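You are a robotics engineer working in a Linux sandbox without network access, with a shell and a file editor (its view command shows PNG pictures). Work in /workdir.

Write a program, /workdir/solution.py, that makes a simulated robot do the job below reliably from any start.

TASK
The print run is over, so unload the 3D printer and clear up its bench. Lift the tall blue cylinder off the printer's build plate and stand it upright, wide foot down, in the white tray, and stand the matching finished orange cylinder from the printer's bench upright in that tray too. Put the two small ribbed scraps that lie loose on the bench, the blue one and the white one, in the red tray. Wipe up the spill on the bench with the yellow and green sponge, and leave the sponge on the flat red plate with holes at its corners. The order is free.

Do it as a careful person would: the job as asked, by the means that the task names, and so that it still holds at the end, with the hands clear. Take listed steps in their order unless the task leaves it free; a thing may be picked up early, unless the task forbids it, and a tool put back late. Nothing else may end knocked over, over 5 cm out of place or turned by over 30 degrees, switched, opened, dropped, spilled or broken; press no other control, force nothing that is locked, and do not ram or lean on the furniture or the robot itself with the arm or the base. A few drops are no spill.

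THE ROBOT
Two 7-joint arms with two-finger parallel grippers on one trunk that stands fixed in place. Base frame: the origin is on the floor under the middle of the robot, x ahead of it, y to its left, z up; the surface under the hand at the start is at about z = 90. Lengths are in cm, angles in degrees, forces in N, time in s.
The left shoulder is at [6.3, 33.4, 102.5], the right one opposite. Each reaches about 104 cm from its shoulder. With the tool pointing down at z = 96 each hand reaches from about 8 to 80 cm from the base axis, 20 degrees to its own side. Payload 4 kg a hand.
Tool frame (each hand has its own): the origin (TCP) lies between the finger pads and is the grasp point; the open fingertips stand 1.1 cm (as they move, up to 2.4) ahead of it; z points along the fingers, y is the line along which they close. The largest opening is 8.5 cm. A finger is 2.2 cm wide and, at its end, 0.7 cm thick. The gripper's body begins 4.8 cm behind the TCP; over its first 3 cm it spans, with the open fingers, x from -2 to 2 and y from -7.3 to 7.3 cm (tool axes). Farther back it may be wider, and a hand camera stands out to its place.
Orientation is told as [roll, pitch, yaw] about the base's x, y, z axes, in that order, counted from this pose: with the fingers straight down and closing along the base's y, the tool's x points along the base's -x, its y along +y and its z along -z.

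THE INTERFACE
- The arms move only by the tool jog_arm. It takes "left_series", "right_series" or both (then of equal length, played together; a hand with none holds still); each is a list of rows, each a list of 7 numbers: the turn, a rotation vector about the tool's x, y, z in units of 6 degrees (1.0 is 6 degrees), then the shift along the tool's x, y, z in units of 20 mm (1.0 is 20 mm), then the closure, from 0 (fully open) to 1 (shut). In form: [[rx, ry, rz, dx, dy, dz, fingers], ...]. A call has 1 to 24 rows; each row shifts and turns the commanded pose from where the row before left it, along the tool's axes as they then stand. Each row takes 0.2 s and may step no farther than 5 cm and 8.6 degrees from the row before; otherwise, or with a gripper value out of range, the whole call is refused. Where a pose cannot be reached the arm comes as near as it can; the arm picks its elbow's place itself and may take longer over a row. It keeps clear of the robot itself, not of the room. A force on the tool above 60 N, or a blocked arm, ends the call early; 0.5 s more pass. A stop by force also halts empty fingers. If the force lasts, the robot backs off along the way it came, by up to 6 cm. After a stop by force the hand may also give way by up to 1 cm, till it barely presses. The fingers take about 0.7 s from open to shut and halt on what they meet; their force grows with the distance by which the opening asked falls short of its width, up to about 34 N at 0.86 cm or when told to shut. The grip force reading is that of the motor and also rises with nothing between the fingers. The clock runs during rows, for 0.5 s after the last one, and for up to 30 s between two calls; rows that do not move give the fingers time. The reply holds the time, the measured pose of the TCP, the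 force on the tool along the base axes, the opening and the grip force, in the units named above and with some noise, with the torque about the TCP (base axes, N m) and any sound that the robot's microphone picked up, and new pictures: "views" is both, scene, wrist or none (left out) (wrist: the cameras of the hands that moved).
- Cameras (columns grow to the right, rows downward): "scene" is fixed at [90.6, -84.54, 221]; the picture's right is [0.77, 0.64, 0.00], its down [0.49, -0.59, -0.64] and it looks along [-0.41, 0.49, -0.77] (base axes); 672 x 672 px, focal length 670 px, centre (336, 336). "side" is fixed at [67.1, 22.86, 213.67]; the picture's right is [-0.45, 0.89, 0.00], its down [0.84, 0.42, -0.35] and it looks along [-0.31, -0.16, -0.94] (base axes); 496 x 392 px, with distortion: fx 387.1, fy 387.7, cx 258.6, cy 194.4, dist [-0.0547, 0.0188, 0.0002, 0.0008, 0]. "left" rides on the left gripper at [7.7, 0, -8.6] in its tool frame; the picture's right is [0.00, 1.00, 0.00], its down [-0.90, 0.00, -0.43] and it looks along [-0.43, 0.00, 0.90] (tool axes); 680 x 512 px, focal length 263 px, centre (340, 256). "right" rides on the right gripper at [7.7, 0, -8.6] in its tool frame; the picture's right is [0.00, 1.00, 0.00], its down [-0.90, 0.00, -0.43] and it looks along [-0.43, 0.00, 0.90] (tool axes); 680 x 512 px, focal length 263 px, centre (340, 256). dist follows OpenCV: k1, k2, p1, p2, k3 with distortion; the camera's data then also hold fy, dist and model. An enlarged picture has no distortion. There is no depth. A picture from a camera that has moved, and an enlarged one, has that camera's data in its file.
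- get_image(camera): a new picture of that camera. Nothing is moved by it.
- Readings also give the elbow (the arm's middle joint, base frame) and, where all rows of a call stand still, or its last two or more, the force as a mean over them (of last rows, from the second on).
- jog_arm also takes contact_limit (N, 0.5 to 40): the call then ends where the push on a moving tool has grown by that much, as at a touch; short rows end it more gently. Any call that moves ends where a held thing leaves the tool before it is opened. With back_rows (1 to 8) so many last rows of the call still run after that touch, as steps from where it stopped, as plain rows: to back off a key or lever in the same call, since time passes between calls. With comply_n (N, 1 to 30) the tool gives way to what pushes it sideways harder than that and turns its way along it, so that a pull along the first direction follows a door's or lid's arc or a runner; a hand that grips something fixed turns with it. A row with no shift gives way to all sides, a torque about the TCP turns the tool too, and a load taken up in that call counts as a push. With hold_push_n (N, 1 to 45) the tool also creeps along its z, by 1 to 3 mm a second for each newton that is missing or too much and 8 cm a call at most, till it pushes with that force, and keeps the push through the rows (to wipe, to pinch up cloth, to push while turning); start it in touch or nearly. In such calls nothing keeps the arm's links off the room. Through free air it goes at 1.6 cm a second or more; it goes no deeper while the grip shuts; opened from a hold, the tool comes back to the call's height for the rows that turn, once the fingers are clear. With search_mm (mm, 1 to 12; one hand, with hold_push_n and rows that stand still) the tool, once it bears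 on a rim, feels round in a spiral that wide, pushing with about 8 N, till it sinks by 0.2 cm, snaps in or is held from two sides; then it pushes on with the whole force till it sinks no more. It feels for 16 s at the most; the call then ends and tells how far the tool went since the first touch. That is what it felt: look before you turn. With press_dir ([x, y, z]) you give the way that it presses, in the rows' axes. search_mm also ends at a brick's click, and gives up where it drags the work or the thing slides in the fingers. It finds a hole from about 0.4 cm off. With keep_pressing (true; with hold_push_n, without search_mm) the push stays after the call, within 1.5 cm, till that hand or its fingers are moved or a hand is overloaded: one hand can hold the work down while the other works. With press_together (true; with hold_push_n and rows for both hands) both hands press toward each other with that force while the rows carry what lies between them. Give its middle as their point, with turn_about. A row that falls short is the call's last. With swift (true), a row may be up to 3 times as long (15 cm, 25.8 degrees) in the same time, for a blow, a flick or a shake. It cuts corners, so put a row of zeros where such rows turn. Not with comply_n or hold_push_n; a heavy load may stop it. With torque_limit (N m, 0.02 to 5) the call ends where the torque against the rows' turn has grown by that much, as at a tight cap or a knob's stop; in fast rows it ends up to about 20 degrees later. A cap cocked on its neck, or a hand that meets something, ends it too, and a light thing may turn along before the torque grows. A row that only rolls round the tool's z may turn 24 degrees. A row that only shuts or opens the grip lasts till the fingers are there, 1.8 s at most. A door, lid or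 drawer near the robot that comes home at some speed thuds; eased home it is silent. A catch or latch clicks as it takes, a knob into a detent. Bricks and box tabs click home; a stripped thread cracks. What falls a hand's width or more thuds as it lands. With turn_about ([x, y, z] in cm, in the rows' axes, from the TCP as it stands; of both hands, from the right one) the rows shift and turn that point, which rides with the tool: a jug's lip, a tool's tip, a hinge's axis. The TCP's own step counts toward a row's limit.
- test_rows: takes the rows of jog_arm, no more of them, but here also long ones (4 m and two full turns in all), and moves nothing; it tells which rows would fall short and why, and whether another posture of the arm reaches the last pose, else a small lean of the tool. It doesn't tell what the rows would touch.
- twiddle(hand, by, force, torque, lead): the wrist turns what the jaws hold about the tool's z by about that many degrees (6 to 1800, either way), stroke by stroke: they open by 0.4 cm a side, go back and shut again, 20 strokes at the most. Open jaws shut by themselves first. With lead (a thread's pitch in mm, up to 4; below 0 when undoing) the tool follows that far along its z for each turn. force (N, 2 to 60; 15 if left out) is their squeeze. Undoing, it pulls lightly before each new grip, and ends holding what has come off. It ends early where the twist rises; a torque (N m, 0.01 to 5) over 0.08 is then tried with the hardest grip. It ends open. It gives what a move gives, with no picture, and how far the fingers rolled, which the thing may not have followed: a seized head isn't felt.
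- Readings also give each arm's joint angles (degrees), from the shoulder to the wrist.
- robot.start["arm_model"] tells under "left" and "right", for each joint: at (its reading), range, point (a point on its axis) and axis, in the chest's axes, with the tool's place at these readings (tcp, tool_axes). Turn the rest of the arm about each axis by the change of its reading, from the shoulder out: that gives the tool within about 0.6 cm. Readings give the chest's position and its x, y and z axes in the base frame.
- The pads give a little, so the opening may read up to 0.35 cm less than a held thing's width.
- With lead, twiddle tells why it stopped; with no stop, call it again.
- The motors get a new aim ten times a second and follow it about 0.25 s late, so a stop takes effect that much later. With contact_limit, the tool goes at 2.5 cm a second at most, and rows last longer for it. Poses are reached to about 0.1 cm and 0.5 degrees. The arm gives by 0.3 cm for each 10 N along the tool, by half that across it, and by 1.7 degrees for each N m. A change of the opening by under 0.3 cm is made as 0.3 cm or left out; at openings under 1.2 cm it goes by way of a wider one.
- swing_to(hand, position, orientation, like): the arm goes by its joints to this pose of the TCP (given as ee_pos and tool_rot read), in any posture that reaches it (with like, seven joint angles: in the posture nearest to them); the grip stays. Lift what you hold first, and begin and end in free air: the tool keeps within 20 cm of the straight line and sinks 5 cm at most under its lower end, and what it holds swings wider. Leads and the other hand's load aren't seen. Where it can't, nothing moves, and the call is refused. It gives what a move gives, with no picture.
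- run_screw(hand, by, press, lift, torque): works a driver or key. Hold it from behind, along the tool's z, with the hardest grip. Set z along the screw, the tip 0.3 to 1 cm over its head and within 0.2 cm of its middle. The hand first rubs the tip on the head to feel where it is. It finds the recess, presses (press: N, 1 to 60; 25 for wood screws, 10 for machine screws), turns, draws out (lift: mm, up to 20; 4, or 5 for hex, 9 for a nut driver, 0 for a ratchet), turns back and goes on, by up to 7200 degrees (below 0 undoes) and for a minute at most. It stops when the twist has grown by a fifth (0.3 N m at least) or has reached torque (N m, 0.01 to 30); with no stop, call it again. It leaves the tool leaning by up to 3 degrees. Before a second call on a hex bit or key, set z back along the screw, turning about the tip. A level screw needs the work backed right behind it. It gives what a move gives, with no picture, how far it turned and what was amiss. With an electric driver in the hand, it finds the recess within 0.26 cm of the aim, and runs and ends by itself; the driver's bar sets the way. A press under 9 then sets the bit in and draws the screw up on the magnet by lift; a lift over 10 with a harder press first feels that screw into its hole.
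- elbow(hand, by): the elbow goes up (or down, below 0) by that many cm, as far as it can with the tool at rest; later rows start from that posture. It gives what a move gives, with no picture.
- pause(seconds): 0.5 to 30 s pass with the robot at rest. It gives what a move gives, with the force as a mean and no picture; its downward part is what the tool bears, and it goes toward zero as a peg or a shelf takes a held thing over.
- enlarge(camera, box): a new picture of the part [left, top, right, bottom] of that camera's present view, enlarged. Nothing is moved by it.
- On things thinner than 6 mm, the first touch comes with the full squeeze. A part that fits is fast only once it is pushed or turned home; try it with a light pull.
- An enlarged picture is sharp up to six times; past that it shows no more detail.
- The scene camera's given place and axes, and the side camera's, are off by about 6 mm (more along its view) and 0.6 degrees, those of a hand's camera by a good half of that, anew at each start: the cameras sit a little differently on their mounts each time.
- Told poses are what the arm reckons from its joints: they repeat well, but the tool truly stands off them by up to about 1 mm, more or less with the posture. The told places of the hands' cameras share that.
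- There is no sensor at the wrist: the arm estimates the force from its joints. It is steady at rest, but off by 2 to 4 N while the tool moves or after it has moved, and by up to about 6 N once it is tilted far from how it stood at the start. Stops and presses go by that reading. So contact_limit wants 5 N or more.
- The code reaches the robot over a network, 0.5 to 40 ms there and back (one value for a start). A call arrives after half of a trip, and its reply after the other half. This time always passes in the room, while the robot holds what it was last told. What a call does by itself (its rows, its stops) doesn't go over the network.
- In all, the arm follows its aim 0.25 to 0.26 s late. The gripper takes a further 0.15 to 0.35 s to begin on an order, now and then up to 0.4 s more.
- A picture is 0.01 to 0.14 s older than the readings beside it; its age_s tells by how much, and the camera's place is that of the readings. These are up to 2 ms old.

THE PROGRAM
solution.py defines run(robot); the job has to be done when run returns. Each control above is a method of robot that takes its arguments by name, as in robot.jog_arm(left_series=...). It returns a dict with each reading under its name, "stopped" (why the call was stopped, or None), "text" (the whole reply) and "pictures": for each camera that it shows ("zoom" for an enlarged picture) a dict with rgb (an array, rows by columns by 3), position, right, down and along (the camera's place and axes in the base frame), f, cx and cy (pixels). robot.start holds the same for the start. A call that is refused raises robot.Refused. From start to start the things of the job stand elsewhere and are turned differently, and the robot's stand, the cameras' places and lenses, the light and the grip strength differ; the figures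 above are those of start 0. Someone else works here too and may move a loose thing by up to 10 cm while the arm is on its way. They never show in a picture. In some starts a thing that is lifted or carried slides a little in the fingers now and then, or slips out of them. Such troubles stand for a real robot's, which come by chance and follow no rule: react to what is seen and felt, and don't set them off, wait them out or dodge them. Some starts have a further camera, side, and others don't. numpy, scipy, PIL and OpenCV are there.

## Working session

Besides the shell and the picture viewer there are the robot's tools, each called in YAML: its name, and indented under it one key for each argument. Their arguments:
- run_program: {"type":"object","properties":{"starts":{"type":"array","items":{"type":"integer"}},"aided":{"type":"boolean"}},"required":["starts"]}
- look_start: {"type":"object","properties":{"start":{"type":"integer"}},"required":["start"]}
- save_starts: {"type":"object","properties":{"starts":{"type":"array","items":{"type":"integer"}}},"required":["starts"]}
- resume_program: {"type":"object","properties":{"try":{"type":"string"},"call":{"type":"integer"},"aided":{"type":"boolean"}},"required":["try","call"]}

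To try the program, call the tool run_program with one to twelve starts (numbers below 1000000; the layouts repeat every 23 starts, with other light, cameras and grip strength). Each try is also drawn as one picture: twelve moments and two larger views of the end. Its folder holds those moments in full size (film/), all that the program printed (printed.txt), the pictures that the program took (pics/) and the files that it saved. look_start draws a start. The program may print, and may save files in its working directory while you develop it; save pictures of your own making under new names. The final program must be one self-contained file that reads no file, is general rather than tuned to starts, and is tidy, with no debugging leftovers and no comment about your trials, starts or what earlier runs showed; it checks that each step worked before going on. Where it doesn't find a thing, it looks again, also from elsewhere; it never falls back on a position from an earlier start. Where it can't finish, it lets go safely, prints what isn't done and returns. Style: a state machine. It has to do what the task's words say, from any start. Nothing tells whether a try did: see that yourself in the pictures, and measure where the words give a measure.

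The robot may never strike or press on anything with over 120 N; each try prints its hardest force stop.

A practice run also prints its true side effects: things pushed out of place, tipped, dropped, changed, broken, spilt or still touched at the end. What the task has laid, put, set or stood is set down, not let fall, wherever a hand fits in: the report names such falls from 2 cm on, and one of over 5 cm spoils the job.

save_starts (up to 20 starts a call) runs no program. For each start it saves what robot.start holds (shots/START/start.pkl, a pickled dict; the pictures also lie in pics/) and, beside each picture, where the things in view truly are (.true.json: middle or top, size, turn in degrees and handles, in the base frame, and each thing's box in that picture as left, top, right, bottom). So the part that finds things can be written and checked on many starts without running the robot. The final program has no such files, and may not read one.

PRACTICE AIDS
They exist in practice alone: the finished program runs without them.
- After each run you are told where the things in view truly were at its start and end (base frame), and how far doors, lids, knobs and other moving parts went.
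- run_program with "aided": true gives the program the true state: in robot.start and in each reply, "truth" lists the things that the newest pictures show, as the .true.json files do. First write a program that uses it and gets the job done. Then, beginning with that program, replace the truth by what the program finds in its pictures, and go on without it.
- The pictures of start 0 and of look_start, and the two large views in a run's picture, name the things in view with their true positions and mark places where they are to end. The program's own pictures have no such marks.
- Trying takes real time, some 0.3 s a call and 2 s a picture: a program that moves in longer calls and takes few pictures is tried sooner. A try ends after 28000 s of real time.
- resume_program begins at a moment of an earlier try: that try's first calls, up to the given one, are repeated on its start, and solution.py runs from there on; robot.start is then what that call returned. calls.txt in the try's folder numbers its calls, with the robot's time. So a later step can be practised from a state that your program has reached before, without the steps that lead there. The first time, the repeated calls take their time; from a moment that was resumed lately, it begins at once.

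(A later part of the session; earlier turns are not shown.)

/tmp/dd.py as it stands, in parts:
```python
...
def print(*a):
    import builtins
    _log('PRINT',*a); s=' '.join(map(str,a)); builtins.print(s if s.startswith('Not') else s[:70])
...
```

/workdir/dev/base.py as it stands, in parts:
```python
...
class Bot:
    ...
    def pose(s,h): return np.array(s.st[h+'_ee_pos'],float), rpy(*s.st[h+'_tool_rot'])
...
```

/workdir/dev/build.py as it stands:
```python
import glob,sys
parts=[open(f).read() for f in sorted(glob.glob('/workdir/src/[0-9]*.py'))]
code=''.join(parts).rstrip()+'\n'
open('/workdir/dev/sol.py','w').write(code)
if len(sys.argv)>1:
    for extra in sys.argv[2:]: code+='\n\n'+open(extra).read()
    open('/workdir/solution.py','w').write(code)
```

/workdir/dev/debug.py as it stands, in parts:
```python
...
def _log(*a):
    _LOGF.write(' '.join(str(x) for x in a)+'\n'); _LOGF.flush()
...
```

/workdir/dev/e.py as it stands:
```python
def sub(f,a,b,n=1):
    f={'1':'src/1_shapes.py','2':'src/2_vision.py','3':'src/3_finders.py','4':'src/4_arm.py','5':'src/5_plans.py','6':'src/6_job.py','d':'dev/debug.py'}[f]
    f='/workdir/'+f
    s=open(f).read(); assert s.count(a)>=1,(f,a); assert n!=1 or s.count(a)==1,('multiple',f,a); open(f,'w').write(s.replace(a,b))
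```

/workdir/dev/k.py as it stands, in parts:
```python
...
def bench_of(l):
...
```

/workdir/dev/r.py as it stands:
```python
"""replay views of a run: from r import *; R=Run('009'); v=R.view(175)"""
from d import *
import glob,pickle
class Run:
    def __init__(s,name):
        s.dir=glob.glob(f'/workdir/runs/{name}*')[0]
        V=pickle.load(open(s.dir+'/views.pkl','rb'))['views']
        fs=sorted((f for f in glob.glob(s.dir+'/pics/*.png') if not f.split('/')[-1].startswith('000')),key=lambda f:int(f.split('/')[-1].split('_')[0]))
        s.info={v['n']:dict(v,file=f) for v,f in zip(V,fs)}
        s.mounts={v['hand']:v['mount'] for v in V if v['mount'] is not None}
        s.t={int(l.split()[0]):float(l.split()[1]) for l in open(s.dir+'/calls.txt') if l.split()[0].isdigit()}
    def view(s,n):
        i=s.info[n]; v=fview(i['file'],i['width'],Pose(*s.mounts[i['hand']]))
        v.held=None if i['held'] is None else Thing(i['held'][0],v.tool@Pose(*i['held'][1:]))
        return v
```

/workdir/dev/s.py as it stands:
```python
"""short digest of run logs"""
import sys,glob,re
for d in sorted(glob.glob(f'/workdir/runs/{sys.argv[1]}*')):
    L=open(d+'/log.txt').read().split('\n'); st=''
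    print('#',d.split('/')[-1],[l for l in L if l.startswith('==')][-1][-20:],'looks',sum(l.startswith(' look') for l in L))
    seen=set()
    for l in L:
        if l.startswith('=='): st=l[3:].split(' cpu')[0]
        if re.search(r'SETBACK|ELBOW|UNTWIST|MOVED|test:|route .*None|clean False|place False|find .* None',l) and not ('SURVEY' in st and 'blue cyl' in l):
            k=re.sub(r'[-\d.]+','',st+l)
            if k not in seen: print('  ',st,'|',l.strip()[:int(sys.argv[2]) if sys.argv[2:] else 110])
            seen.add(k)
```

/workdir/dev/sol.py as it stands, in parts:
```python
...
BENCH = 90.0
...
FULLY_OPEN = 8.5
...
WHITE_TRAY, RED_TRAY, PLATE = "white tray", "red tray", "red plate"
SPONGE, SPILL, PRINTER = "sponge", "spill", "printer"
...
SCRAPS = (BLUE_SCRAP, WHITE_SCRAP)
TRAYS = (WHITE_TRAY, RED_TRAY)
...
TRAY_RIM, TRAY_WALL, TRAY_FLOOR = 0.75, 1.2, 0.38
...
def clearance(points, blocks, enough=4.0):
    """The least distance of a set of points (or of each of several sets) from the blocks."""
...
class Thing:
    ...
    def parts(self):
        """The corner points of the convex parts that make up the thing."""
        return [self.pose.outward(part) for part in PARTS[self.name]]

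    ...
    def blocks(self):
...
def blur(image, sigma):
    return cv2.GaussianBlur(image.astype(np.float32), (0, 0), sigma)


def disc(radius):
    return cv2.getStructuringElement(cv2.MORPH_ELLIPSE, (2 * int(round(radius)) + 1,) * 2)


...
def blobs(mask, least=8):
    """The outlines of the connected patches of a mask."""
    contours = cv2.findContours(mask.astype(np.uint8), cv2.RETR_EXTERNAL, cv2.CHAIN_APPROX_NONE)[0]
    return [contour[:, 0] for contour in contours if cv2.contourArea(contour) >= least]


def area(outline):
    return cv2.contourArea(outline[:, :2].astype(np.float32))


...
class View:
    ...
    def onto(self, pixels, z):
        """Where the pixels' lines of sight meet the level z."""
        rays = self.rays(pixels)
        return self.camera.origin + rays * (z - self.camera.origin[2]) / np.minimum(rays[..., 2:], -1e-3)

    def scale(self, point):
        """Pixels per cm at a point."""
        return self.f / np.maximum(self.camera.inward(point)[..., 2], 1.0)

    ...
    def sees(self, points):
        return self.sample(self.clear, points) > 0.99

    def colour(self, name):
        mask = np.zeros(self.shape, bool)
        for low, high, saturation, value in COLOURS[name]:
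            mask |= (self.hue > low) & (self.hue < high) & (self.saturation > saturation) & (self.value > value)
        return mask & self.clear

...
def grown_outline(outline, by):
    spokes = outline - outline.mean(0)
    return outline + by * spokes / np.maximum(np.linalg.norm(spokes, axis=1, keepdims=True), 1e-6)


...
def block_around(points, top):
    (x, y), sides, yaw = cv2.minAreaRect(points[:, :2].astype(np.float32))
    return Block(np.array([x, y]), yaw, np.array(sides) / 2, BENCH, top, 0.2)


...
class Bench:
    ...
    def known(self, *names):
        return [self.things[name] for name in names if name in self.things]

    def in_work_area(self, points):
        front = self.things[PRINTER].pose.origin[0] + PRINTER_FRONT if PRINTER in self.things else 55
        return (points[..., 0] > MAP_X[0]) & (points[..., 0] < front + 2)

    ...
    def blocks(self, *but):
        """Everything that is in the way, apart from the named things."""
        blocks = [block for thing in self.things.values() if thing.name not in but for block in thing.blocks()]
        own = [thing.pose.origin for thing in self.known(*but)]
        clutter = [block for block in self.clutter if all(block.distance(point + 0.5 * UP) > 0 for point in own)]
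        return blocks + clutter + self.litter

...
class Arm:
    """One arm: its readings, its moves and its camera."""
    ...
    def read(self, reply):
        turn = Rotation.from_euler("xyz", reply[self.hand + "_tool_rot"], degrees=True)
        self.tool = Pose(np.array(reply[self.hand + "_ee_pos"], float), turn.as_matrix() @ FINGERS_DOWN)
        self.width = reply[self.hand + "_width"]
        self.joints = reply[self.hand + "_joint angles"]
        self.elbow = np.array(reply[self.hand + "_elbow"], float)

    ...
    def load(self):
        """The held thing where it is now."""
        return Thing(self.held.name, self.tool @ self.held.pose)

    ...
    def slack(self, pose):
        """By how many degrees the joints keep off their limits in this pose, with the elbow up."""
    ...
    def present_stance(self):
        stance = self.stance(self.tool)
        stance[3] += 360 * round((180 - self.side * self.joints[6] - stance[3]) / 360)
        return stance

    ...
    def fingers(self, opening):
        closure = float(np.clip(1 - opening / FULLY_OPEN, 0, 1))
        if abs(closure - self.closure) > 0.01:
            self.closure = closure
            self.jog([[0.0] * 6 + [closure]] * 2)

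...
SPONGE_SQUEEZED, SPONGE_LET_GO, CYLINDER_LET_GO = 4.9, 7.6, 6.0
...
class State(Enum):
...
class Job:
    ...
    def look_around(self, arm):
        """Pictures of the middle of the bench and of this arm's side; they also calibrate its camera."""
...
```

```bash
cd /workdir && sed -n '1,24p;100,125p' runs/024_start100/log.txt | cut -c1-170; echo; sed -n '36,52p' runs/024_start101/log.txt | cut -c1-170
```

```text
== SURVEY None call 0 cpu 0
 look 003_right [35, -14, 125, 326, 0, 0] w 8.51 j [32, 8, -1, 61, 0, 112, 147]
 look 006_right [33, -45, 125, 339, 0, 0] w 8.51 j [2, -1, 26, 69, 0, 111, 159]
 look 009_right [30, -58, 125, 321, 0, 0] w 8.51 j [-15, 8, 41, 62, -6, 112, 148]
  mount [ 0.05 -0.21 -0.58] 0.11
 look 012_left [35, 14, 125, 34, 0, 0] w 8.51 j [31, 8, -2, 60, 0, 112, 147]
 look 015_left [33, 45, 125, 21, 0, 0] w 8.51 j [1, 0, 26, 69, 0, 111, 160]
 look 018_left [30, 58, 125, 39, 0, 0] w 8.51 j [-15, 8, 39, 62, -5, 112, 148]
  mount [-0.01  0.16  0.16] -0.09
  find printer [77.91  8.22  0.  ] yaw 0 | [([2.25, 1.32, 0.  , 0.  ])]
 look 021_right [46, -19, 121, 325, 40, 0] w 8.51 j [24, -10, -7, 97, 22, 59, 143]
  find printer [78.07  7.63  0.  ] yaw 0 | [([2.65, 2.02, 1.  , 1.  ])]
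  find red tray [38.8  15.23 90.  ] yaw 168 | [(0.95)]
  find sponge [29.86 43.9  90.  ] yaw 27 | [(0.96)]
  find red plate [37.87 29.6  90.  ] yaw 171 | [(0.94)]
  find white tray [ 29.98 -13.95  90.  ] yaw 144 | [(np.float32(0.09), (1.0), (1.0), ([14, 14, 14, 14]))]
  find blue cylinder None | [(0.0)]
  find orange cylinder [ 31.94 -56.67  90.  ] yaw 0 | [(0.84)]
  find spill [51.05 64.66 90.  ] yaw 0 area 92.7 | []
  find blue scrap [51.97 -2.35 90.  ] yaw 163 area 4.9 | [[((2.5), ([52., -2.]), 4.2), ((3.0), ([52., -2.]), 4.9), ((2.2), ([52., -2.]), 3.5)]]
  find white scrap [ 25.41 -49.36  90.  ] yaw 157 area 5.1 | [[((2.8), ([ 25., -49.]), 5.1), ((2.5), ([ 25., -49.]), 3.7), ((2.8), ([ 25., -49.]), 4.5)]]
  clutter now [([52.0, 34.0], [4.0, 1.0]), ([50.0, -33.0], [3.0, 2.0]), ([47.0, 37.0], [1.0, 2.0]), ([23.0, 12.0], [3.0, 4.0]), ([14.0, 9.0], [21.0, 1.0]), ([13.0, -36.0]
  clutter now [([52.0, 34.0], [4.0, 1.0]), ([50.0, -32.0], [3.0, 2.0]), ([47.0, 37.0], [1.0, 2.0]), ([23.0, 12.0], [3.0, 4.0]), ([14.0, 9.0], [21.0, 1.0])]
  clutter now [([52.0, 33.0], [2.0, 1.0]), ([50.0, -32.0], [3.0, 2.0]), ([24.0, 13.0], [3.0, 4.0]), ([13.0, 22.0], [34.0, 1.0])]
 look 109_left [46, 16, 110, 45, 0, 0] w 8.51 j [30, 16, 9, 76, -3, 87, 139]
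  find blue scrap [41.98 14.26 90.38] yaw 110 area 3.4 | [[((3.8), ([42., 14.]), 3.4)]]
  litter [([38.6, 15.6], [1.2, 1.6]), ([35.5, 19.6], [1.4, 0.7]), ([38.5, 11.0], [1.5, 1.2])]
== CHOOSE blue scrap call 109 cpu 11
== FIND sponge call 109 cpu 11
 look 112_left [49, 67, 112, 102, 0, 0] w 8.51 j [-22, 37, 44, 46, -25, 104, 93]
  find spill None | []
 look 115_left [41, 68, 120, 107, 14, -5] w 8.51 j [-31, 26, 45, 52, -35, 106, 82]
  find spill None | []
 look 118_left [45, 52, 120, 104, 11, -10] w 8.51 j [-10, 16, 40, 64, -26, 102, 83]
  find spill [23.39 12.18 90.  ] yaw 0 area 44.9 | []
 look 121_left [25, 15, 112, 105, 0, 0] w 8.51 j [38, -7, -4, 99, 0, 88, 78]
  find spill [23.37 13.12 90.  ] yaw 0 area 46.0 | []
 look 124_left [37, 33, 114, 101, 0, 0] w 8.51 j [18, -1, 18, 90, 0, 91, 80]
  find red plate [37.81 29.39 90.  ] yaw 170 | [(0.96)]
  clutter now [([51.0, 33.0], [1.0, 1.0]), ([50.0, -32.0], [3.0, 2.0]), ([47.0, 67.0], [5.0, 3.0]), ([24.0, 13.0], [4.0, 3.0])]
 look 127_left [27, 46, 113, 108, 0, 0] w 8.51 j [4, -12, 28, 100, 5, 91, 64]
  find sponge [30.08 43.75 90.  ] yaw 26 | [(0.97)]
  clutter now [([51.0, 33.0], [1.0, 1.0]), ([50.0, -32.0], [3.0, 2.0]), ([51.0, 65.0], [5.0, 6.0]), ([24.0, 13.0], [4.0, 3.0])]
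== REACH sponge call 127 cpu 13
  fingers 8.5 8.51
  grasp left [ 30.08  43.75  93.   182.86   0.     0.  ] open 8.5 room 3.0 0.9s
== GRIP sponge call 129 cpu 13
 look 130_left [30, 44, 102, 183, 0, 0] w 8.51 j [-3, -4, 20, 116, 1, 69, -4]
  find sponge [30.17 43.88 90.  ] yaw 26 | [(0.95)]
  feel left 0.01 [30.18 43.88 93.01]

  find white scrap [ 42.1  -48.16  90.  ] yaw 11 area 4.7 | [[((3.3), ([ 42., -48.]), 4.7)]]
  clutter now [([56.0, 28.0], [1.0, 1.0]), ([55.0, -37.0], [3.0, 2.0]), ([56.0, 59.0], [4.0, 5.0]), ([16.0, -29.0], [4.0, 3.0]), ([12.0, -29.0], [2.0, 1.0])]
== REACH white scrap call 27 cpu 3
  fingers 4.18 4.15
  grasp right [ 42.1  -48.16  92.58 212.4    0.     0.  ] open 4.18 room 3.0 0.4s
== GRIP white scrap call 30 cpu 4
 look 031_right [42, -48, 100, 213, 0, 0] w 4.15 j [2, 16, 33, 100, -9, 67, 43]
  find white scrap [ 42.06 -48.29  90.  ] yaw 12 area 5.3 | [[((2.7), ([ 28., -22.]), 3.0), ((3.5), ([ 42., -48.]), 5.3)]]
  feel left 0.08 [ 42.06 -48.23  92.63]
  stop row 1 (right hand): the force on the tool passed its limit at 60 [ 42.08 -48.24  92.75] w 1.4
  fingers 0 1.4
== CARRY white scrap call 37 cpu 4
  place ([44.9, 6.0, 93.3, 174.4, 0.0, 0.0], 0.98, 0.5) 0.1s
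 look 041_right [45, 6, 97, 174, 0, 0] w 1.4 j [50, 36, 9, 69, -6, 75, -1]
  find red tray [45.07  7.19 90.  ] yaw 90 | [(0.91)]
== SET_DOWN white scrap call 41 cpu 4
  feel left 0.08 [44.91  5.93 94.5 ]
```

```bash
cd /workdir && cat > /tmp/t.py <<'EOF'
import sys; sys.path.insert(0,'/workdir/dev')
from d import *
class R: 
    class Refused(Exception): pass
rows=[]
for i in sorted(int(p.split('/')[-1]) for p in glob.glob('/workdir/shots/*')):
    R.start=pickle.load(open(f'/workdir/shots/{i}/start.pkl','rb'))
    a=[Arm(R,h) for h in('right','left')]
    rows.append(np.r_[i,a[0].present_stance()[:4],a[1].present_stance()[:4],a[0].shoulder,a[1].shoulder])
    if i in(111,19,42): print(i,[R.start[h+'_'+k] for h in('right','left') for k in('ee_pos','tool_rot','joint angles')])
rows=np.array(rows); print(rows.min(0)); print(rows.max(0)); print(np.median(rows,0))
for r in rows:
    if r[0]>100: print(r[:9].round().astype(int).tolist(),end=' ')
EOF
python3 /tmp/t.py
```

```text
19 [[31.77, -44.12, 119.38], [-0.1, -0.1, 0.1], [-43.0, -3.6, -17.4, 82.7, -1.1, 100.7, -154.6], [45.87, -2.98, 119.32], [-0.1, -0.1, 0.0], [41.1, 37.9, -3.4, 24.6, 2.4, 117.5, 137.3]]
42 [[26.4, -37.61, 123.46], [0.0, 0.0, -0.1], [-71.9, -15.8, -35.7, 80.9, -9.8, 111.7, -146.5], [45.84, -3.15, 119.3], [-0.1, -0.1, -0.1], [42.0, 37.9, -0.3, 24.5, 0.2, 117.4, 137.9]]
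111 [[32.97, -43.21, 122.57], [0.0, 0.1, -0.1], [-19.3, -1.8, 1.6, 75.2, 0.0, 106.7, -159.1], [37.53, -2.54, 122.5], [-0.1, 0.0, 0.0], [49.4, 26.9, 2.7, 37.7, -1.4, 115.3, 132.5]]
[  0.    26.4  -44.12 112.62  11.91  29.11  -3.15 112.58   7.25   5.49 -33.52 102.46   5.54  33.04 102.46]
[130.    45.86  -3.11 126.24 375.16  45.87  50.15 125.81 343.58   6.55 -32.66 102.5    6.54  33.54 102.5 ]
[ 31.    35.11 -14.42 119.36 325.25  35.31  14.92 119.35  33.59   6.29 -33.45 102.48   6.26  33.47 102.48]
[111, 33, -43, 123, 20, 38, -3, 122, 49] [112, 36, -11, 119, 323, 34, 15, 119, 33] [113, 35, -13, 119, 325, 34, 17, 119, 31] [114, 35, -15, 119, 327, 36, 11, 119, 37] [115, 38, -26, 119, 348, 36, 10, 119, 38] [116, 31, -21, 125, 335, 36, 10, 122, 38] [117, 35, -13, 119, 325, 35, 15, 119, 34] [118, 35, -15, 119, 326, 35, 15, 122, 34] [119, 46, -5, 119, 324, 38, 26, 119, 13] [120, 36, -10, 119, 322, 35, 15, 119, 33] [121, 36, -12, 122, 324, 32, 20, 119, 28] [122, 36, -11, 123, 323, 34, 16, 119, 32] [123, 35, -14, 119, 326, 36, 11, 119, 37] [124, 32, -20, 123, 333, 37, 9, 119, 39] [125, 32, -19, 124, 331, 37, 8, 119, 40] [126, 33, -18, 119, 330, 34, 16, 119, 32] [127, 36, -11, 119, 323, 34, 17, 123, 31] [128, 33, -17, 119, 329, 34, 17, 119, 32] [129, 36, -11, 122, 323, 39, 25, 119, 14] [130, 40, -42, 113, 14, 41, 44, 115, 344] 
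```

```bash
cd /workdir && cat > dev/t9.py <<'EOF'
"""amber blob statistics over recorded runs (views before wiping)"""
from r import *
from k import bench_of
import re
from multiprocessing import Pool
def one(d):
    name=d.split('/')[-1]; lay=int(name.split('start')[1])%23; R=Run(name); out=[]; b=bench_of(lay)
    ns=[]
    for l in open(d+'/log.txt'):
        if l.startswith('== WIPE') or l.startswith('== GRIP sponge'): break
        m=re.match(r' look (\d+)_',l)
        if m: ns.append(int(m[1]))
    for n in ns:
        try: view=R.view(n)
        except Exception: continue
        for pixels in blobs(view.colour("amber"), 60):
            outline = view.onto(cv2.convexHull(pixels)[:, 0], BENCH)
            patch=cv2.fillPoly(np.zeros(view.shape, np.uint8), [pixels], 1)
            core = cv2.erode(patch, disc(3)) > 0
            if not (b.in_work_area(outline).all() and 10 < area(outline) < 200 and core.any()): continue
            hue, sat, value = (np.median(c[core]) for c in (view.hue, view.saturation, view.value))
            grain = np.median(np.abs(blur(view.grey, 1) - blur(view.grey, 3))[core]) / value
            true=np.linalg.norm((outline.mean(0)-b.things[SPILL].middle)[:2])<5
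            out.append((true,hue,sat,value,grain*1000,area(outline),float(view.scale(outline.mean(0))),view.sees(grown_outline(outline,.5)).all(),*(outline.mean(0)-b.things[PRINTER].pose.origin)[:2],int(name.split('start')[1]),n))
    return out
if __name__=='__main__':
    ds=sorted(d for p in sys.argv[1:] for d in glob.glob(f'/workdir/runs/{p}*'))
    A=np.array([r for o in Pool(6).map(one,ds) for r in o],float); np.save('/tmp/amber.npy',A)
EOF
python3 dev/t9.py 020 021 022 023 024_start10 024_start110 && python3 - <<'EOF'
import numpy as np
np.set_printoptions(precision=2,suppress=True,linewidth=170)
A=np.load('/tmp/amber.npy'); T=A[A[:,0]>0]; F=A[A[:,0]==0]
print('true hue sat val grain area scale whole x y start n',len(T),len(F))
print(np.percentile(T[T[:,7]>0],[0,2,50,98,100],axis=0))
near=F[(F[:,1]>24)&(F[:,1]<40)&(F[:,2]>.33)&(F[:,2]<.7)&(F[:,3]>.55)&(F[:,4]<20)]
print(len(near)); print(near[np.argsort(near[:,4])][:25])
EOF
```

```text
true hue sat val grain area scale whole x y start n 433 547
[[  1.    26.88   0.33   0.88   1.23  39.7    5.44   1.   -55.21   4.02   3.     3.  ]
 [  1.    29.68   0.44   0.92   1.29  42.09   6.19   1.   -55.03   4.44  10.     3.  ]
 [  1.    31.4    0.49   1.02   2.69  46.5    8.08   1.   -54.57   5.17  27.    61.  ]
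 [  1.    32.23   0.52   1.12  17.65  48.4   14.96   1.   -53.98   5.88 109.   268.16]
 [  1.    35.47   0.53   1.2   23.81  49.    19.11   1.   -53.24   6.08 110.   297.  ]]
26
[[   0.     24.99    0.34    0.56    6.89   35.45    8.28    0.    -25.2     1.39   24.     48.  ]
 [   0.     34.45    0.39    1.     13.68   92.68    4.87    1.    -27.25   56.96  100.     15.  ]
 [   0.     34.79    0.41    1.     14.85   35.64    5.62    0.    -31.21   60.71  100.    124.  ]
 [   0.     39.5     0.35    1.     14.92   82.74    6.41    0.    -27.51   56.03  100.    118.  ]
 [   0.     34.87    0.38    1.     15.21  104.26    5.78    0.    -29.29   60.96  100.     48.  ]
 [   0.     37.71    0.38    1.     15.59   90.46    5.71    1.    -27.19   56.24  100.     18.  ]
 [   0.     32.91    0.43    0.84   15.79   10.46    5.66    0.    -22.38   57.1    24.     84.  ]
 [   0.     34.72    0.39    1.     16.04  109.67    5.72    0.    -27.83   60.33  100.     80.  ]
 [   0.     37.02    0.35    0.61   16.12   32.51    4.04    0.    -24.81 -125.05   40.      9.  ]
 [   0.     36.29    0.35    0.6    16.74   40.23    3.81    0.    -28.16 -116.06   27.      6.  ]
 [   0.     33.44    0.4     1.04   17.16   85.      6.58    0.    -25.32   59.07  100.    109.  ]
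 [   0.     32.71    0.43    0.98   17.39   88.96    4.78    1.    -25.77   57.88  110.     15.  ]
 [   0.     35.59    0.38    1.01   18.1    81.38    8.97    1.    -27.77   55.85  100.    112.  ]
 [   0.     33.02    0.4     1.02   18.34   99.34    5.69    0.    -28.26   62.05  100.     26.  ]
 [   0.     32.63    0.43    1.03   18.67   85.37    5.63    1.    -26.74   57.39  110.     18.  ]
 [   0.     32.75    0.43    1.03   18.88   88.18    4.65    1.    -26.44   57.76   30.     15.  ]
 [   0.     32.49    0.41    0.98   19.15   92.75    5.33    1.    -27.6    60.17  100.     12.  ]
 [   0.     32.82    0.43    0.95   19.48   83.46    6.56    0.    -26.51   60.83  110.     88.  ]
 [   0.     32.84    0.43    0.93   19.53   88.37    5.25    1.    -26.23   59.66  110.     12.  ]
 [   0.     32.38    0.43    1.06   19.54   88.57    5.61    1.    -26.67   57.25   30.     18.  ]
 [   0.     32.78    0.43    1.02   19.61   91.64    4.62    1.    -25.47   57.83  105.     15.  ]
 [   0.     33.29    0.44    1.01   19.7    89.11    5.24    0.    -25.21   56.24   40.     18.  ]
 [   0.     33.34    0.4     0.98   19.72   95.32    8.94    0.    -27.47   57.71  100.    127.  ]
 [   0.     32.9     0.43    1.03   19.79   87.11    4.8     1.    -26.63   57.81   22.     15.  ]
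 [   0.     32.68    0.43    1.03   19.82   88.97    5.58    1.    -26.63   57.38  105.     18.  ]]
```

```bash
cd /workdir && python3 - <<'EOF'
import numpy as np
np.set_printoptions(precision=2,suppress=True,linewidth=170)
A=np.load('/tmp/amber.npy'); T=A[(A[:,0]>0)&(A[:,7]>0)]; F=A[(A[:,0]==0)]
h=T[(T[:,4]>11)|(T[:,2]<.39)|(T[:,1]<29)]; print(h[:,[1,2,3,4,5,6,10,11]][:24])
odd=lambda X: np.abs(np.log(X[:,5]/46))/0.5+X[:,4]/25
ok=lambda X:(X[:,1]>25)&(X[:,1]<39)&(X[:,2]>.3)&(X[:,2]<.68)&(X[:,3]>.7)&(X[:,7]>0)
print(np.percentile(odd(T),[50,90,98,100]), ok(T).mean()); G=F[ok(F)]; print(np.c_[G,odd(G)][np.argsort(odd(G))][:5])
EOF
```

```text
[[ 26.88   0.33   1.11  10.25  47.55  11.34  12.    58.  ]
 [ 30.14   0.44   0.99  18.54  45.26   6.75  18.   164.  ]
 [ 30.83   0.45   0.94  18.3   44.32   6.27  21.     3.  ]
 [ 31.61   0.44   0.9   23.81  45.83   6.17  27.     3.  ]
 [ 30.76   0.46   1.05  15.97  46.74   6.94  19.     5.  ]
 [ 30.87   0.45   1.07  20.2   46.79   8.89  19.    83.  ]
 [ 29.16   0.39   1.04   3.2   39.7    5.96  41.    61.  ]
 [ 30.28   0.45   0.94  19.55  46.51   6.16 108.     3.  ]
 [ 30.88   0.41   1.07  19.97  45.89   8.6  108.    90.  ]]
[0.15 0.28 0.75 0.96] 1.0
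[[  0.    35.59   0.38   1.01  18.1   81.38   8.97   1.   -27.77  55.85 100.   112.     1.87]
 [  0.    34.45   0.39   1.    13.68  92.68   4.87   1.   -27.25  56.96 100.    15.     1.95]
 [  0.    37.71   0.38   1.    15.59  90.46   5.71   1.   -27.19  56.24 100.    18.     1.98]
 [  0.    32.63   0.43   1.03  18.67  85.37   5.63   1.   -26.74  57.39 110.    18.     1.98]
 [  0.    32.71   0.43   0.98  17.39  88.96   4.78   1.   -25.77  57.88 110.    15.     2.01]]
```

```bash
cd /workdir && cat > /tmp/ed.py <<'EOF'
import sys; sys.path.insert(0,'/workdir/dev')
from e import sub
sub('1','''TRAY_RIM, TRAY_WALL''','''SPILL_AREA = 46.0
TRAY_RIM, TRAY_WALL''')
sub('3','''            if not (bench.in_work_area(outline).all() and 10 < area(outline) < 200 and core.any()):
                continue
''','''            if not (core.any() and bench.in_work_area(outline).all() and view.sees(grown_outline(outline, 0.5)).all()):
                continue
''')
sub('3','''            if 26 < hue < 38 and 0.36 < saturation < 0.68 and value > 0.62 and grain < 0.014:
''','''            oddness = 2 * abs(np.log(max(area(outline), 1) / SPILL_AREA)) + 40 * grain
            if 25 < hue < 39 and 0.3 < saturation < 0.68 and value > 0.65 and oddness < 1.35:
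''')
sub('3','''marked.append((area(outline) * view.scale(spill.middle) ** 0.25, spill))''','''marked.append((0.3 * np.log(view.scale(spill.middle)) - oddness, spill))''')
sub('3','''        for thing in self.known(PRINTER, *TRAYS, PLATE):
            left &= clearance(grid[..., None, :], thing.blocks()) > 2.5
''','''        fixed = [block for printer in self.known(PRINTER) for block in printer.blocks()]
        left &= clearance(grid[..., None, :], fixed + self.covers()) > 2.5
''')
sub('3','''        covers = [block_around(thing.parts()[0], BENCH + 1) for thing in self.known(*TRAYS, PLATE)]
        covers += [block_around(spill.outline, BENCH + 1) for spill in self.known(SPILL)]
        return spots[clearance(spots[:, None], self.blocks() + covers, radius + 1) > radius]
''','''        return spots[clearance(spots[:, None], self.blocks() + self.covers(), radius + 1) > radius]
''')
sub('3','''    def ways_into_the_open(self, scrap):''','''    def covers(self):
        """Blocks over the ground that the trays, the plate and the spill take up."""
        outlines = [thing.parts()[0] for thing in self.known(*TRAYS, PLATE)]
        outlines += [spill.outline for spill in self.known(SPILL)]
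        return [block_around(outline, BENCH + 1) for outline in outlines]

    def ways_into_the_open(self, scrap):''')
sub('6','''        views = [view for arm in self.arms for view in self.look_around(arm)]
''','''        inner_first = sorted(self.arms, key=lambda arm: arm.side * arm.tool.origin[1])
        views = [view for arm in inner_first for view in self.look_around(arm)]
''')
sub('4','''        least_slack = min(0, self.slack(self.tool) - 2)
''','''        if ends[1][1] < -0.5:
            return None
        least_slack = min(0, self.slack(self.tool) - 2)
''')
sub('4','''    def look(self):
        picture''','''    def settle(self):
        self.read(self.robot.pause(seconds=0.5))

    def look(self):
        picture''')
sub('6','''        arm.read(arm.robot.pause(seconds=0.5))
''','''        arm.settle()
''')
sub('6','''        if self.name is None:
            return State.SURVEY if''','''        for arm in self.arms:
            arm.settle()
        if self.name is None:
            return State.SURVEY if''')
EOF
python3 /tmp/ed.py; sed -n 28,38p runs/024_start101/calls.txt
cat > solution.py <<'EOF'
def run(robot):
    print(robot.start["text"][:700])
    r=robot.jog_arm(right_series=[[0]*6+[1.0]]*2, views="wrist"); print(r["text"][:1100])
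    r=robot.pause(seconds=0.5); print(r["right_contact_force"], r["right_ee_pos"], r["right_width"], r["right_finger_force"])
EOF
```

```text
28 27.8 s jog_arm
29 27.8 s test_rows
30 29.5 s jog_arm
31 29.6 s get_image
32 32.4 s jog_arm
33 34.1 s jog_arm
34 35.4 s jog_arm
35 36.1 s jog_arm
36 37.8 s jog_arm
37 38.8 s pause
38 38.9 s test_rows
```

resume_program:
  try: "024_start101"
  call: 33

```text
start 101: the program ran to its end; ended at 36 s after 2 calls; force stops 1, the hardest at 60 N; side effects: stray scrap is still touched; sponge was laid on the spill, not wiped over it; picture: runs/026_start101/film.png
truly, at the start (base frame, cm): blue cylinder middle [83.3, 2.7, 106.1], turned -92.0 degrees; finished parts tray top [32.3, -14.1, 90.3], turned -90.0 degrees; printed cylinder middle [30.2, -47.8, 96.8], turned 16.0 degrees; support scrap middle [46.1, -28.2, 90.5], turned -47.0 degrees; scrap tray middle [45.0, 7.0, 91.7], turned -90.0 degrees; support scrap middle [41.9, -48.4, 90.5], turned 21.0 degrees; sponge middle [26.3, 39.1, 91.6]; printed base plate middle [39.8, 25.3, 90.9], turned -169.0 degrees; finished parts tray middle [32.3, -14.1, 91.5], turned -90.0 degrees; cable chain middle [65.5, 8.7, 122.9], slid to 0.0 (shut 0.0, open 5.2); support scrap middle [41.6, 2.9, 90.9], turned 20.0 degrees; support scrap middle [48.9, 7.5, 90.9], turned -26.0 degrees; printer print button middle [61.9, -22.1, 105.2], slid to -0.0 (shut 0.0, open 0.2); printer heat button middle [61.9, -25.3, 105.2], slid to -0.0 (shut 0.0, open 0.2); printer home button middle [61.9, -22.1, 102.4], slid to -0.0 (shut 0.0, open 0.2); printer purge button middle [61.9, -28.5, 105.2], slid to -0.0 (shut 0.0, open 0.2)
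truly, at the end (base frame, cm): blue cylinder middle [83.3, 2.7, 106.1], turned -92.0 degrees; finished parts tray top [32.3, -14.1, 90.3], turned -90.0 degrees; printed cylinder middle [30.2, -47.8, 96.8], turned 16.0 degrees; support scrap middle [46.1, -28.2, 90.5], turned -47.0 degrees; scrap tray middle [45.0, 7.0, 91.7], turned -90.0 degrees; support scrap middle [41.9, -48.3, 90.5], turned 11.0 degrees; sponge middle [26.3, 39.1, 91.6]; printed base plate middle [39.8, 25.3, 90.9], turned -169.0 degrees; memory stick middle [55.0, -39.2, 93.0], turned -90.0 degrees; stick rack middle [55.0, -37.5, 90.7], turned -90.0 degrees; memory stick middle [55.0, -35.8, 93.0], turned -90.0 degrees; printer stop button middle [61.9, -28.5, 102.4], slid to -0.0 (shut 0.0, open 0.2); printer purge button middle [61.9, -28.5, 105.2], slid to -0.0 (shut 0.0, open 0.2); printer load button middle [61.9, -25.3, 99.7], slid to -0.0 (shut 0.0, open 0.2); printer bed out button middle [61.9, -25.3, 102.4], slid to -0.0 (shut 0.0, open 0.2); printer power switch middle [61.7, -22.8, 95.9], turned to 12.0 degrees (shut -12.0, open 12.0)
truly, parts that move: cable chain slides from 0 (shut) to 52 (open) mm: 0 at the start, 0 to 0 on the way, 0 at the end; printer print button slides from 0 (shut) to 2 (open) mm: -0 at the start, -0 to -0 on the way, -0 at the end; printer heat button slides from 0 (shut) to 2 (open) mm: -0 at the start, -0 to -0 on the way, -0 at the end; printer home button slides from 0 (shut) to 2 (open) mm: -0 at the start, -0 to -0 on the way, -0 at the end; printer purge button slides from 0 (shut) to 2 (open) mm: -0 at the start, -0 to -0 on the way, -0 at the end; printer gantry slides from 0 (shut) to 162 (open) mm: 0 at the start, 0 to 0 on the way, 0 at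 the end; print head slides from 0 (shut) to 100 (open) mm: 0 at the start, 0 to 0 on the way, 0 at the end; printer bed out button slides from 0 (shut) to 2 (open) mm: -0 at the start, -0 to -0 on the way, -0 at the end
time: 34.1
left_ee_pos: [29.9, 57.95, 125.05]
left_tool_rot: [0.1, -0.2, 85.0]
left_contact_force: [0.5, -0.2, -0.7]
left_moment: [0.09, 0.31, 0.08]
left_width: 8.53
left_finger_force: 0.1
left_joint angles: [-14.5, 7.7, 40.2, 61.7, -5.2, 112.2, 147.5]
left_elbow: [11.71, 35.2, 144.09]
right_ee_pos: [42.09, -48.22, 92.63]
right_tool_rot: [0.1, -0.2, -170.2]
right_contact_force: [0.0, 0.2, 0.6]
right_moment: [-0.13, -0.03, 0.07]
right_width: 4.15
right_finger_force: 0.1
right_joint angles: [0.3, 20.6, 30.8, 107.9, -12.5, 55.0, 45.9]
right_elbow: [21.11, -33.5, 141.8]
right joints allow a turn about the tool's z of: [280.0, -210.0]
chest position: [-0.0, 0.02, 102.47]
chest axes: [[1.0, 0.0, 0
time: 35.4
left_ee_pos: [29.9, 57.95, 125.05]
left_tool_rot: [0.1, -0.1, 85.0]
left_contact_force: [0.8, 0.8, -0.8]
left_mean force: [0.38, -0.23, -0.69]
left_moment: [-0.07, 0.38, 0.09]
left_width: 8.53
left_finger_force: 0.0
left_joint angles: [-14.5, 7.7, 40.2, 61.7, -5.2, 112.2, 147.5]
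left_elbow: [11.71, 35.2, 144.09]
right_ee_pos: [42.08, -48.24, 92.77]
right_tool_rot: [0.1, -0.2, -169.8]
right_contact_force: [1.5, 0.0, 1.9]
right_mean force: [-0.44, -0.3, 2.33]
right_moment: [0.01, 0.19, -0.04]
right_width: 1.4
right_finger_force: 42.0
right_joint angles: [0.3, 20.5, 30.7, 107.7, -12.3, 55.2, 46.1]
right_elbow: [21.0, -33.61, 141.79]
right joints allow a turn about the tool's z of: [280.0, -210.0]
chest position: [-0.0, 0.02, 102.47]
chest axes: [[1.0, 0.0, 0.0], [0.0, 1.0, 0.0], [0.0, 0.0, 1.0]]
stops so far: 1, the hardest at 60 N
stopped in row 1 (right hand): the force on the tool passed its limit at 60 N (the readings are from after the stop); the commanded pose is now the measured one
[1.6, 0.1, 2.0] [42.08, -48.24, 92.77] 1.4 41.8
```

```bash
cd /workdir && cat > solution.py <<'EOF'
def run(robot):
    c0=1-4.18/8.5
    def jog(rows):
        return robot.jog_arm(right_series=rows)
    def show(tag,r): print(tag, r["right_ee_pos"][2], r["right_width"], r["right_contact_force"][2], "STOP" if r["stopped"] else "")
    z=92.63; r=robot.start
    for tag,dz,steps in (("slow",0,[3.3,2.6,2.0,1.5,0]),("fast",0,[0]),("fast",.06,[0]),("fast",.12,[0]),("fast",-.05,[0]),("slow",-.05,[3.3,2.6,2.0,1.5,0]),("two",-.05,[2.2,0]),("fast",-.12,[0]),("slow",-.12,[3.3,2.6,2.0,1.5,0])):
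        r=jog([[0,0,0,0,0,(r["right_ee_pos"][2]-z-dz)/2,c0]]*1+[[0]*6+[c0]]*3); z0=r["right_ee_pos"][2]
        r=jog([[0]*6+[1-w/8.5] for w in steps]+[[0]*6+[1.0]]); show(f"{tag} {z0}",r)
        r=jog([[0]*6+[c0]]*3)
EOF
```

```text
(no output)
```

resume_program:
  try: "024_start101"
  call: 33

```text
start 101: the program ran to its end; ended at 80 s after 27 calls; force stops 0; side effects: sponge was laid on the spill, not wiped over it; picture: runs/027_start101/film.png
truly, at the start (base frame, cm): blue cylinder middle [83.3, 2.7, 106.1], turned -92.0 degrees; finished parts tray top [32.3, -14.1, 90.3], turned -90.0 degrees; printed cylinder middle [30.2, -47.8, 96.8], turned 16.0 degrees; support scrap middle [46.1, -28.2, 90.5], turned -47.0 degrees; scrap tray middle [45.0, 7.0, 91.7], turned -90.0 degrees; support scrap middle [41.9, -48.4, 90.5], turned 21.0 degrees; sponge middle [26.3, 39.1, 91.6]; printed base plate middle [39.8, 25.3, 90.9], turned -169.0 degrees; finished parts tray middle [32.3, -14.1, 91.5], turned -90.0 degrees; cable chain middle [65.5, 8.7, 122.9], slid to 0.0 (shut 0.0, open 5.2); support scrap middle [41.6, 2.9, 90.9], turned 20.0 degrees; support scrap middle [48.9, 7.5, 90.9], turned -26.0 degrees; printer print button middle [61.9, -22.1, 105.2], slid to -0.0 (shut 0.0, open 0.2); printer heat button middle [61.9, -25.3, 105.2], slid to -0.0 (shut 0.0, open 0.2); printer home button middle [61.9, -22.1, 102.4], slid to -0.0 (shut 0.0, open 0.2); printer purge button middle [61.9, -28.5, 105.2], slid to -0.0 (shut 0.0, open 0.2)
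truly, at the end (base frame, cm): blue cylinder middle [83.3, 2.7, 106.1], turned -92.0 degrees; finished parts tray top [32.3, -14.1, 90.3], turned -90.0 degrees; printed cylinder middle [30.2, -47.8, 96.8], turned 16.0 degrees; support scrap middle [46.1, -28.2, 90.5], turned -47.0 degrees; scrap tray middle [45.0, 7.0, 91.7], turned -90.0 degrees; support scrap middle [41.8, -48.3, 90.5], turned 10.0 degrees; sponge middle [26.3, 39.1, 91.6]; printed base plate middle [39.8, 25.3, 90.9], turned -169.0 degrees; memory stick middle [55.0, -39.2, 93.0], turned -90.0 degrees; stick rack middle [55.0, -37.5, 90.7], turned -90.0 degrees; memory stick middle [55.0, -35.8, 93.0], turned -90.0 degrees; support scrap middle [67.4, -69.9, 90.5], turned -70.0 degrees; finished parts tray middle [32.3, -14.1, 91.5], turned -90.0 degrees; spool turntable middle [78.5, -46.5, 92.2], turned to 0.0 degrees (shut 0.0, open 360.0); filament spool middle [78.5, -46.5, 95.3], turned -70.0 degrees; sanding block middle [55.5, 59.0, 91.5], turned -32.0 degrees
truly, parts that move: cable chain slides from 0 (shut) to 52 (open) mm: 0 at the start, 0 to 0 on the way, 0 at the end; printer print button slides from 0 (shut) to 2 (open) mm: -0 at the start, -0 to -0 on the way, -0 at the end; printer heat button slides from 0 (shut) to 2 (open) mm: -0 at the start, -0 to -0 on the way, -0 at the end; printer home button slides from 0 (shut) to 2 (open) mm: -0 at the start, -0 to -0 on the way, -0 at the end; printer purge button slides from 0 (shut) to 2 (open) mm: -0 at the start, -0 to -0 on the way, -0 at the end; spool turntable turns from 0 (shut) to 360 (open) degrees: 0 at the start, 0 to 0 on the way, 0 at the end
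slow 92.66 92.69 1.4 3.3 
fast 92.72 92.72 1.4 0.5 
fast 92.72 92.72 1.4 0.5 
fast 92.72 92.72 1.4 0.6 
fast 92.57 92.77 1.4 2.2 
slow 92.54 92.69 1.4 0.3 
two 92.58 92.72 1.4 1.4 
fast 92.5 92.72 1.4 4.2 
slow 92.49 92.69 1.4 3.4
```

```bash
cd /workdir && cat > /tmp/ed.py <<'EOF'
import sys; sys.path.insert(0,'/workdir/dev')
from e import sub
sub('4','''    def fingers(self, opening):
        closure = float(np.clip(1 - opening / FULLY_OPEN, 0, 1))
        if abs(closure - self.closure) > 0.01:
            self.closure = closure
            self.jog([[0.0] * 6 + [closure]] * 2)
''','''    def fingers(self, opening, by_way_of=()):
        closures = np.clip(1 - np.array([*by_way_of, opening, opening]) / FULLY_OPEN, 0, 1).tolist()
        if abs(closures[-1] - self.closure) > 0.01:
            self.closure = closures[-1]
            self.jog([[0.0] * 6 + [closure] for closure in closures])
''')
sub('6','''        arm.fingers(SPONGE_SQUEEZED if self.name == SPONGE else 0)
''','''        gently = np.arange(plan.opening - 0.7, 1.3, -0.7) if self.name in SCRAPS else ()
        arm.fingers(SPONGE_SQUEEZED if self.name == SPONGE else 0, by_way_of=gently)
''')
sub('5','''scrap.pose.origin[2] + 0.17 - pad''','''scrap.pose.origin[2] + 0.23 - pad''')
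sub('d',"lambda self,r,t,o: _log('  fingers',round(o,2),self.width))","lambda self,r,t,o,**k: _log('  fingers',round(o,2),self.width,'z',self.tool.origin[2]))")
EOF
python3 /tmp/ed.py; python3 dev/build.py x dev/debug.py; python3 dev/s.py 024_start10 130 | cut -c1-190
```

```text
# 024_start100 nder call 314 cpu 37 looks 66
   GRIP white scrap call 34 | !! SETBACK stopped in row 5 (right hand): the held thing left the tool; the commanded pose is now the measured one
   FIND sponge call 109 | find spill None | []
   WIPE sponge call 137 | clean False [array([0.02, 0.56, 0.57, 0.57])]
   REACH blue cylinder call 173 | UNTWIST right [68, 10, -3, 63, 1, 106, 109] [ 18.8    2.48 121.85]
   REACH orange cylinder call 208 | UNTWIST right [-3, -1, 53, 71, 0, 109, 68] [ 23.06 -58.01 124.05]
   CARRY orange cylinder call 223 | !! SETBACK stopped in row 6 (right hand): the held thing left the tool; the commanded pose is now the measured one
   FIND orange cylinder call 227 | MOVED orange cylinder [ 30.85 -46.91  90.  ] yaw 12 -> [ 32.41 -59.29  90.  ] yaw 0
   GRIP orange cylinder call 239 | find orange cylinder None | [(0.48)]
   GRIP orange cylinder call 239 | !! SETBACK it is no longer there
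   GRIP orange cylinder call 250 | !! SETBACK stopped in row 4 (right hand): the held thing left the tool; the commanded pose is now the measured one
# 024_start101 nder call 201 cpu 20 looks 41
# 024_start102 nder call 262 cpu 22 looks 48
   SURVEY None call 0 | UNTWIST right [-11, -1, 44, 72, 1, 109, 141] [ 22.96 -57.95 123.98]
   GRIP white scrap call 34 | !! SETBACK the fingers closed to 0.0 cm
   CARRY white scrap call 61 | !! SETBACK stopped in row 19 (right hand): the held thing left the tool; the commanded pose is now the measured one
   REACH blue cylinder call 177 | UNTWIST right [-10, -1, 45, 71, 1, 109, 111] [ 23.02 -57.96 124.26]
   REACH blue cylinder call 177 | UNTWIST left [62, 10, -3, 63, 0, 106, 115] [ 22.23  -0.99 122.  ]
   CHECK blue cylinder call 207 | UNTWIST left [2, -1, 57, 71, 1, 109, 95] [ 23.06  57.95 123.96]
# 024_start103 nder call 249 cpu 25 looks 49
   GRIP orange cylinder call 174 | !! SETBACK stopped in row 7 (right hand): the held thing left the tool; the commanded pose is now the measured one
   FIND orange cylinder call 185 | MOVED orange cylinder [ 24.6  -48.38  90.  ] yaw 0 -> [ 25.2  -54.58  93.05] yaw 96 axis [ 0.1  -0.99 -0.12]
   FIND orange cylinder call 185 | ELBOW right [ -4.99 -48.9  139.9 ] [52, -28, 75, 86, 27, 100, 6] -> [  2.1  -38.41 144.  ] [44, -10, 93, 86, 10, 93, 29]
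   GRIP orange cylinder call 197 | !! SETBACK it has been moved
   FIND orange cylinder call 199 | UNTWIST right [-17, -1, 39, 71, 0, 109, -16] [ 22.93 -57.98 124.04]
   INSPECT orange cylinder call 234 | UNTWIST right [-7, 0, 49, 71, 0, 109, 39] [ 23.09 -58.06 124.07]
# 024_start104 nder call 227 cpu 18 looks 41
   REACH blue cylinder call 138 | UNTWIST right [-8, 0, 48, 71, 1, 109, 116] [ 23.03 -57.95 123.98]
   CARRY blue cylinder call 159 | test: left hand would fall short: row 12 (row 12: the arm would meet the other arm; short by 5.8 cm and 0.0 degrees; no clear post
   CARRY blue cylinder call 159 | route left [ 38. -19. 107.  99.  85.  14.] None 0.2s
# 024_start105 nder call 242 cpu 23 looks 45
   GRIP white scrap call 34 | !! SETBACK the fingers closed to 0.0 cm
   REACH blue cylinder call 160 | UNTWIST right [-7, -1, 48, 71, 1, 109, 115] [ 23.01 -57.86 123.98]
   REACH blue cylinder call 160 | UNTWIST left [50, 10, -3, 63, 0, 106, 128] [ 29.14   3.2  122.  ]
   FINISH orange cylinder call 242 | UNTWIST left [-8, -1, 48, 71, 1, 110, 104] [ 22.9   57.88 124.11]
# 024_start106 nder call 217 cpu 22 looks 41
   SURVEY None call 0 | UNTWIST left [-7, -1, 48, 72, 1, 109, 141] [ 22.96  57.92 123.94]
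   REACH blue cylinder call 138 | UNTWIST right [70, 10, -2, 63, 0, 107, 108] [ 17.72   2.79 122.  ]
   FIND orange cylinder call 172 | ELBOW right [-12.2  -47.41 137.58] [37, -34, 30, 92, 18, 118, 4] -> [ -8.79 -28.5  141.61] [-19, -22, 16, 91, 6, 110, 43]
# 024_start107 nder call 217 cpu 24 looks 43
   CHECK white scrap call 51 | UNTWIST right [-10, -1, 46, 71, 0, 109, 52] [ 22.99 -57.91 123.99]
   DRAW_OUT blue scrap call 65 | !! SETBACK there is no clear way to grasp it or to draw it out
# 024_start108 nder call 210 cpu 21 looks 41
   CHECK white scrap call 50 | UNTWIST right [-6, -1, 50, 71, 1, 109, 52] [ 23.03 -57.98 123.94]
   INSPECT orange cylinder call 195 | UNTWIST right [-9, 0, 47, 70, 1, 110, 52] [ 22.95 -57.95 124.3 ]
# 024_start109 nder call 231 cpu 26 looks 43
   DRAW_OUT blue scrap call 61 | UNTWIST left [-8, 0, 49, 71, 0, 110, 20] [ 23.13  58.06 124.01]
   INSPECT orange cylinder call 216 | UNTWIST right [-7, -1, 49, 71, 1, 109, 53] [ 23.11 -58.02 124.16]
```

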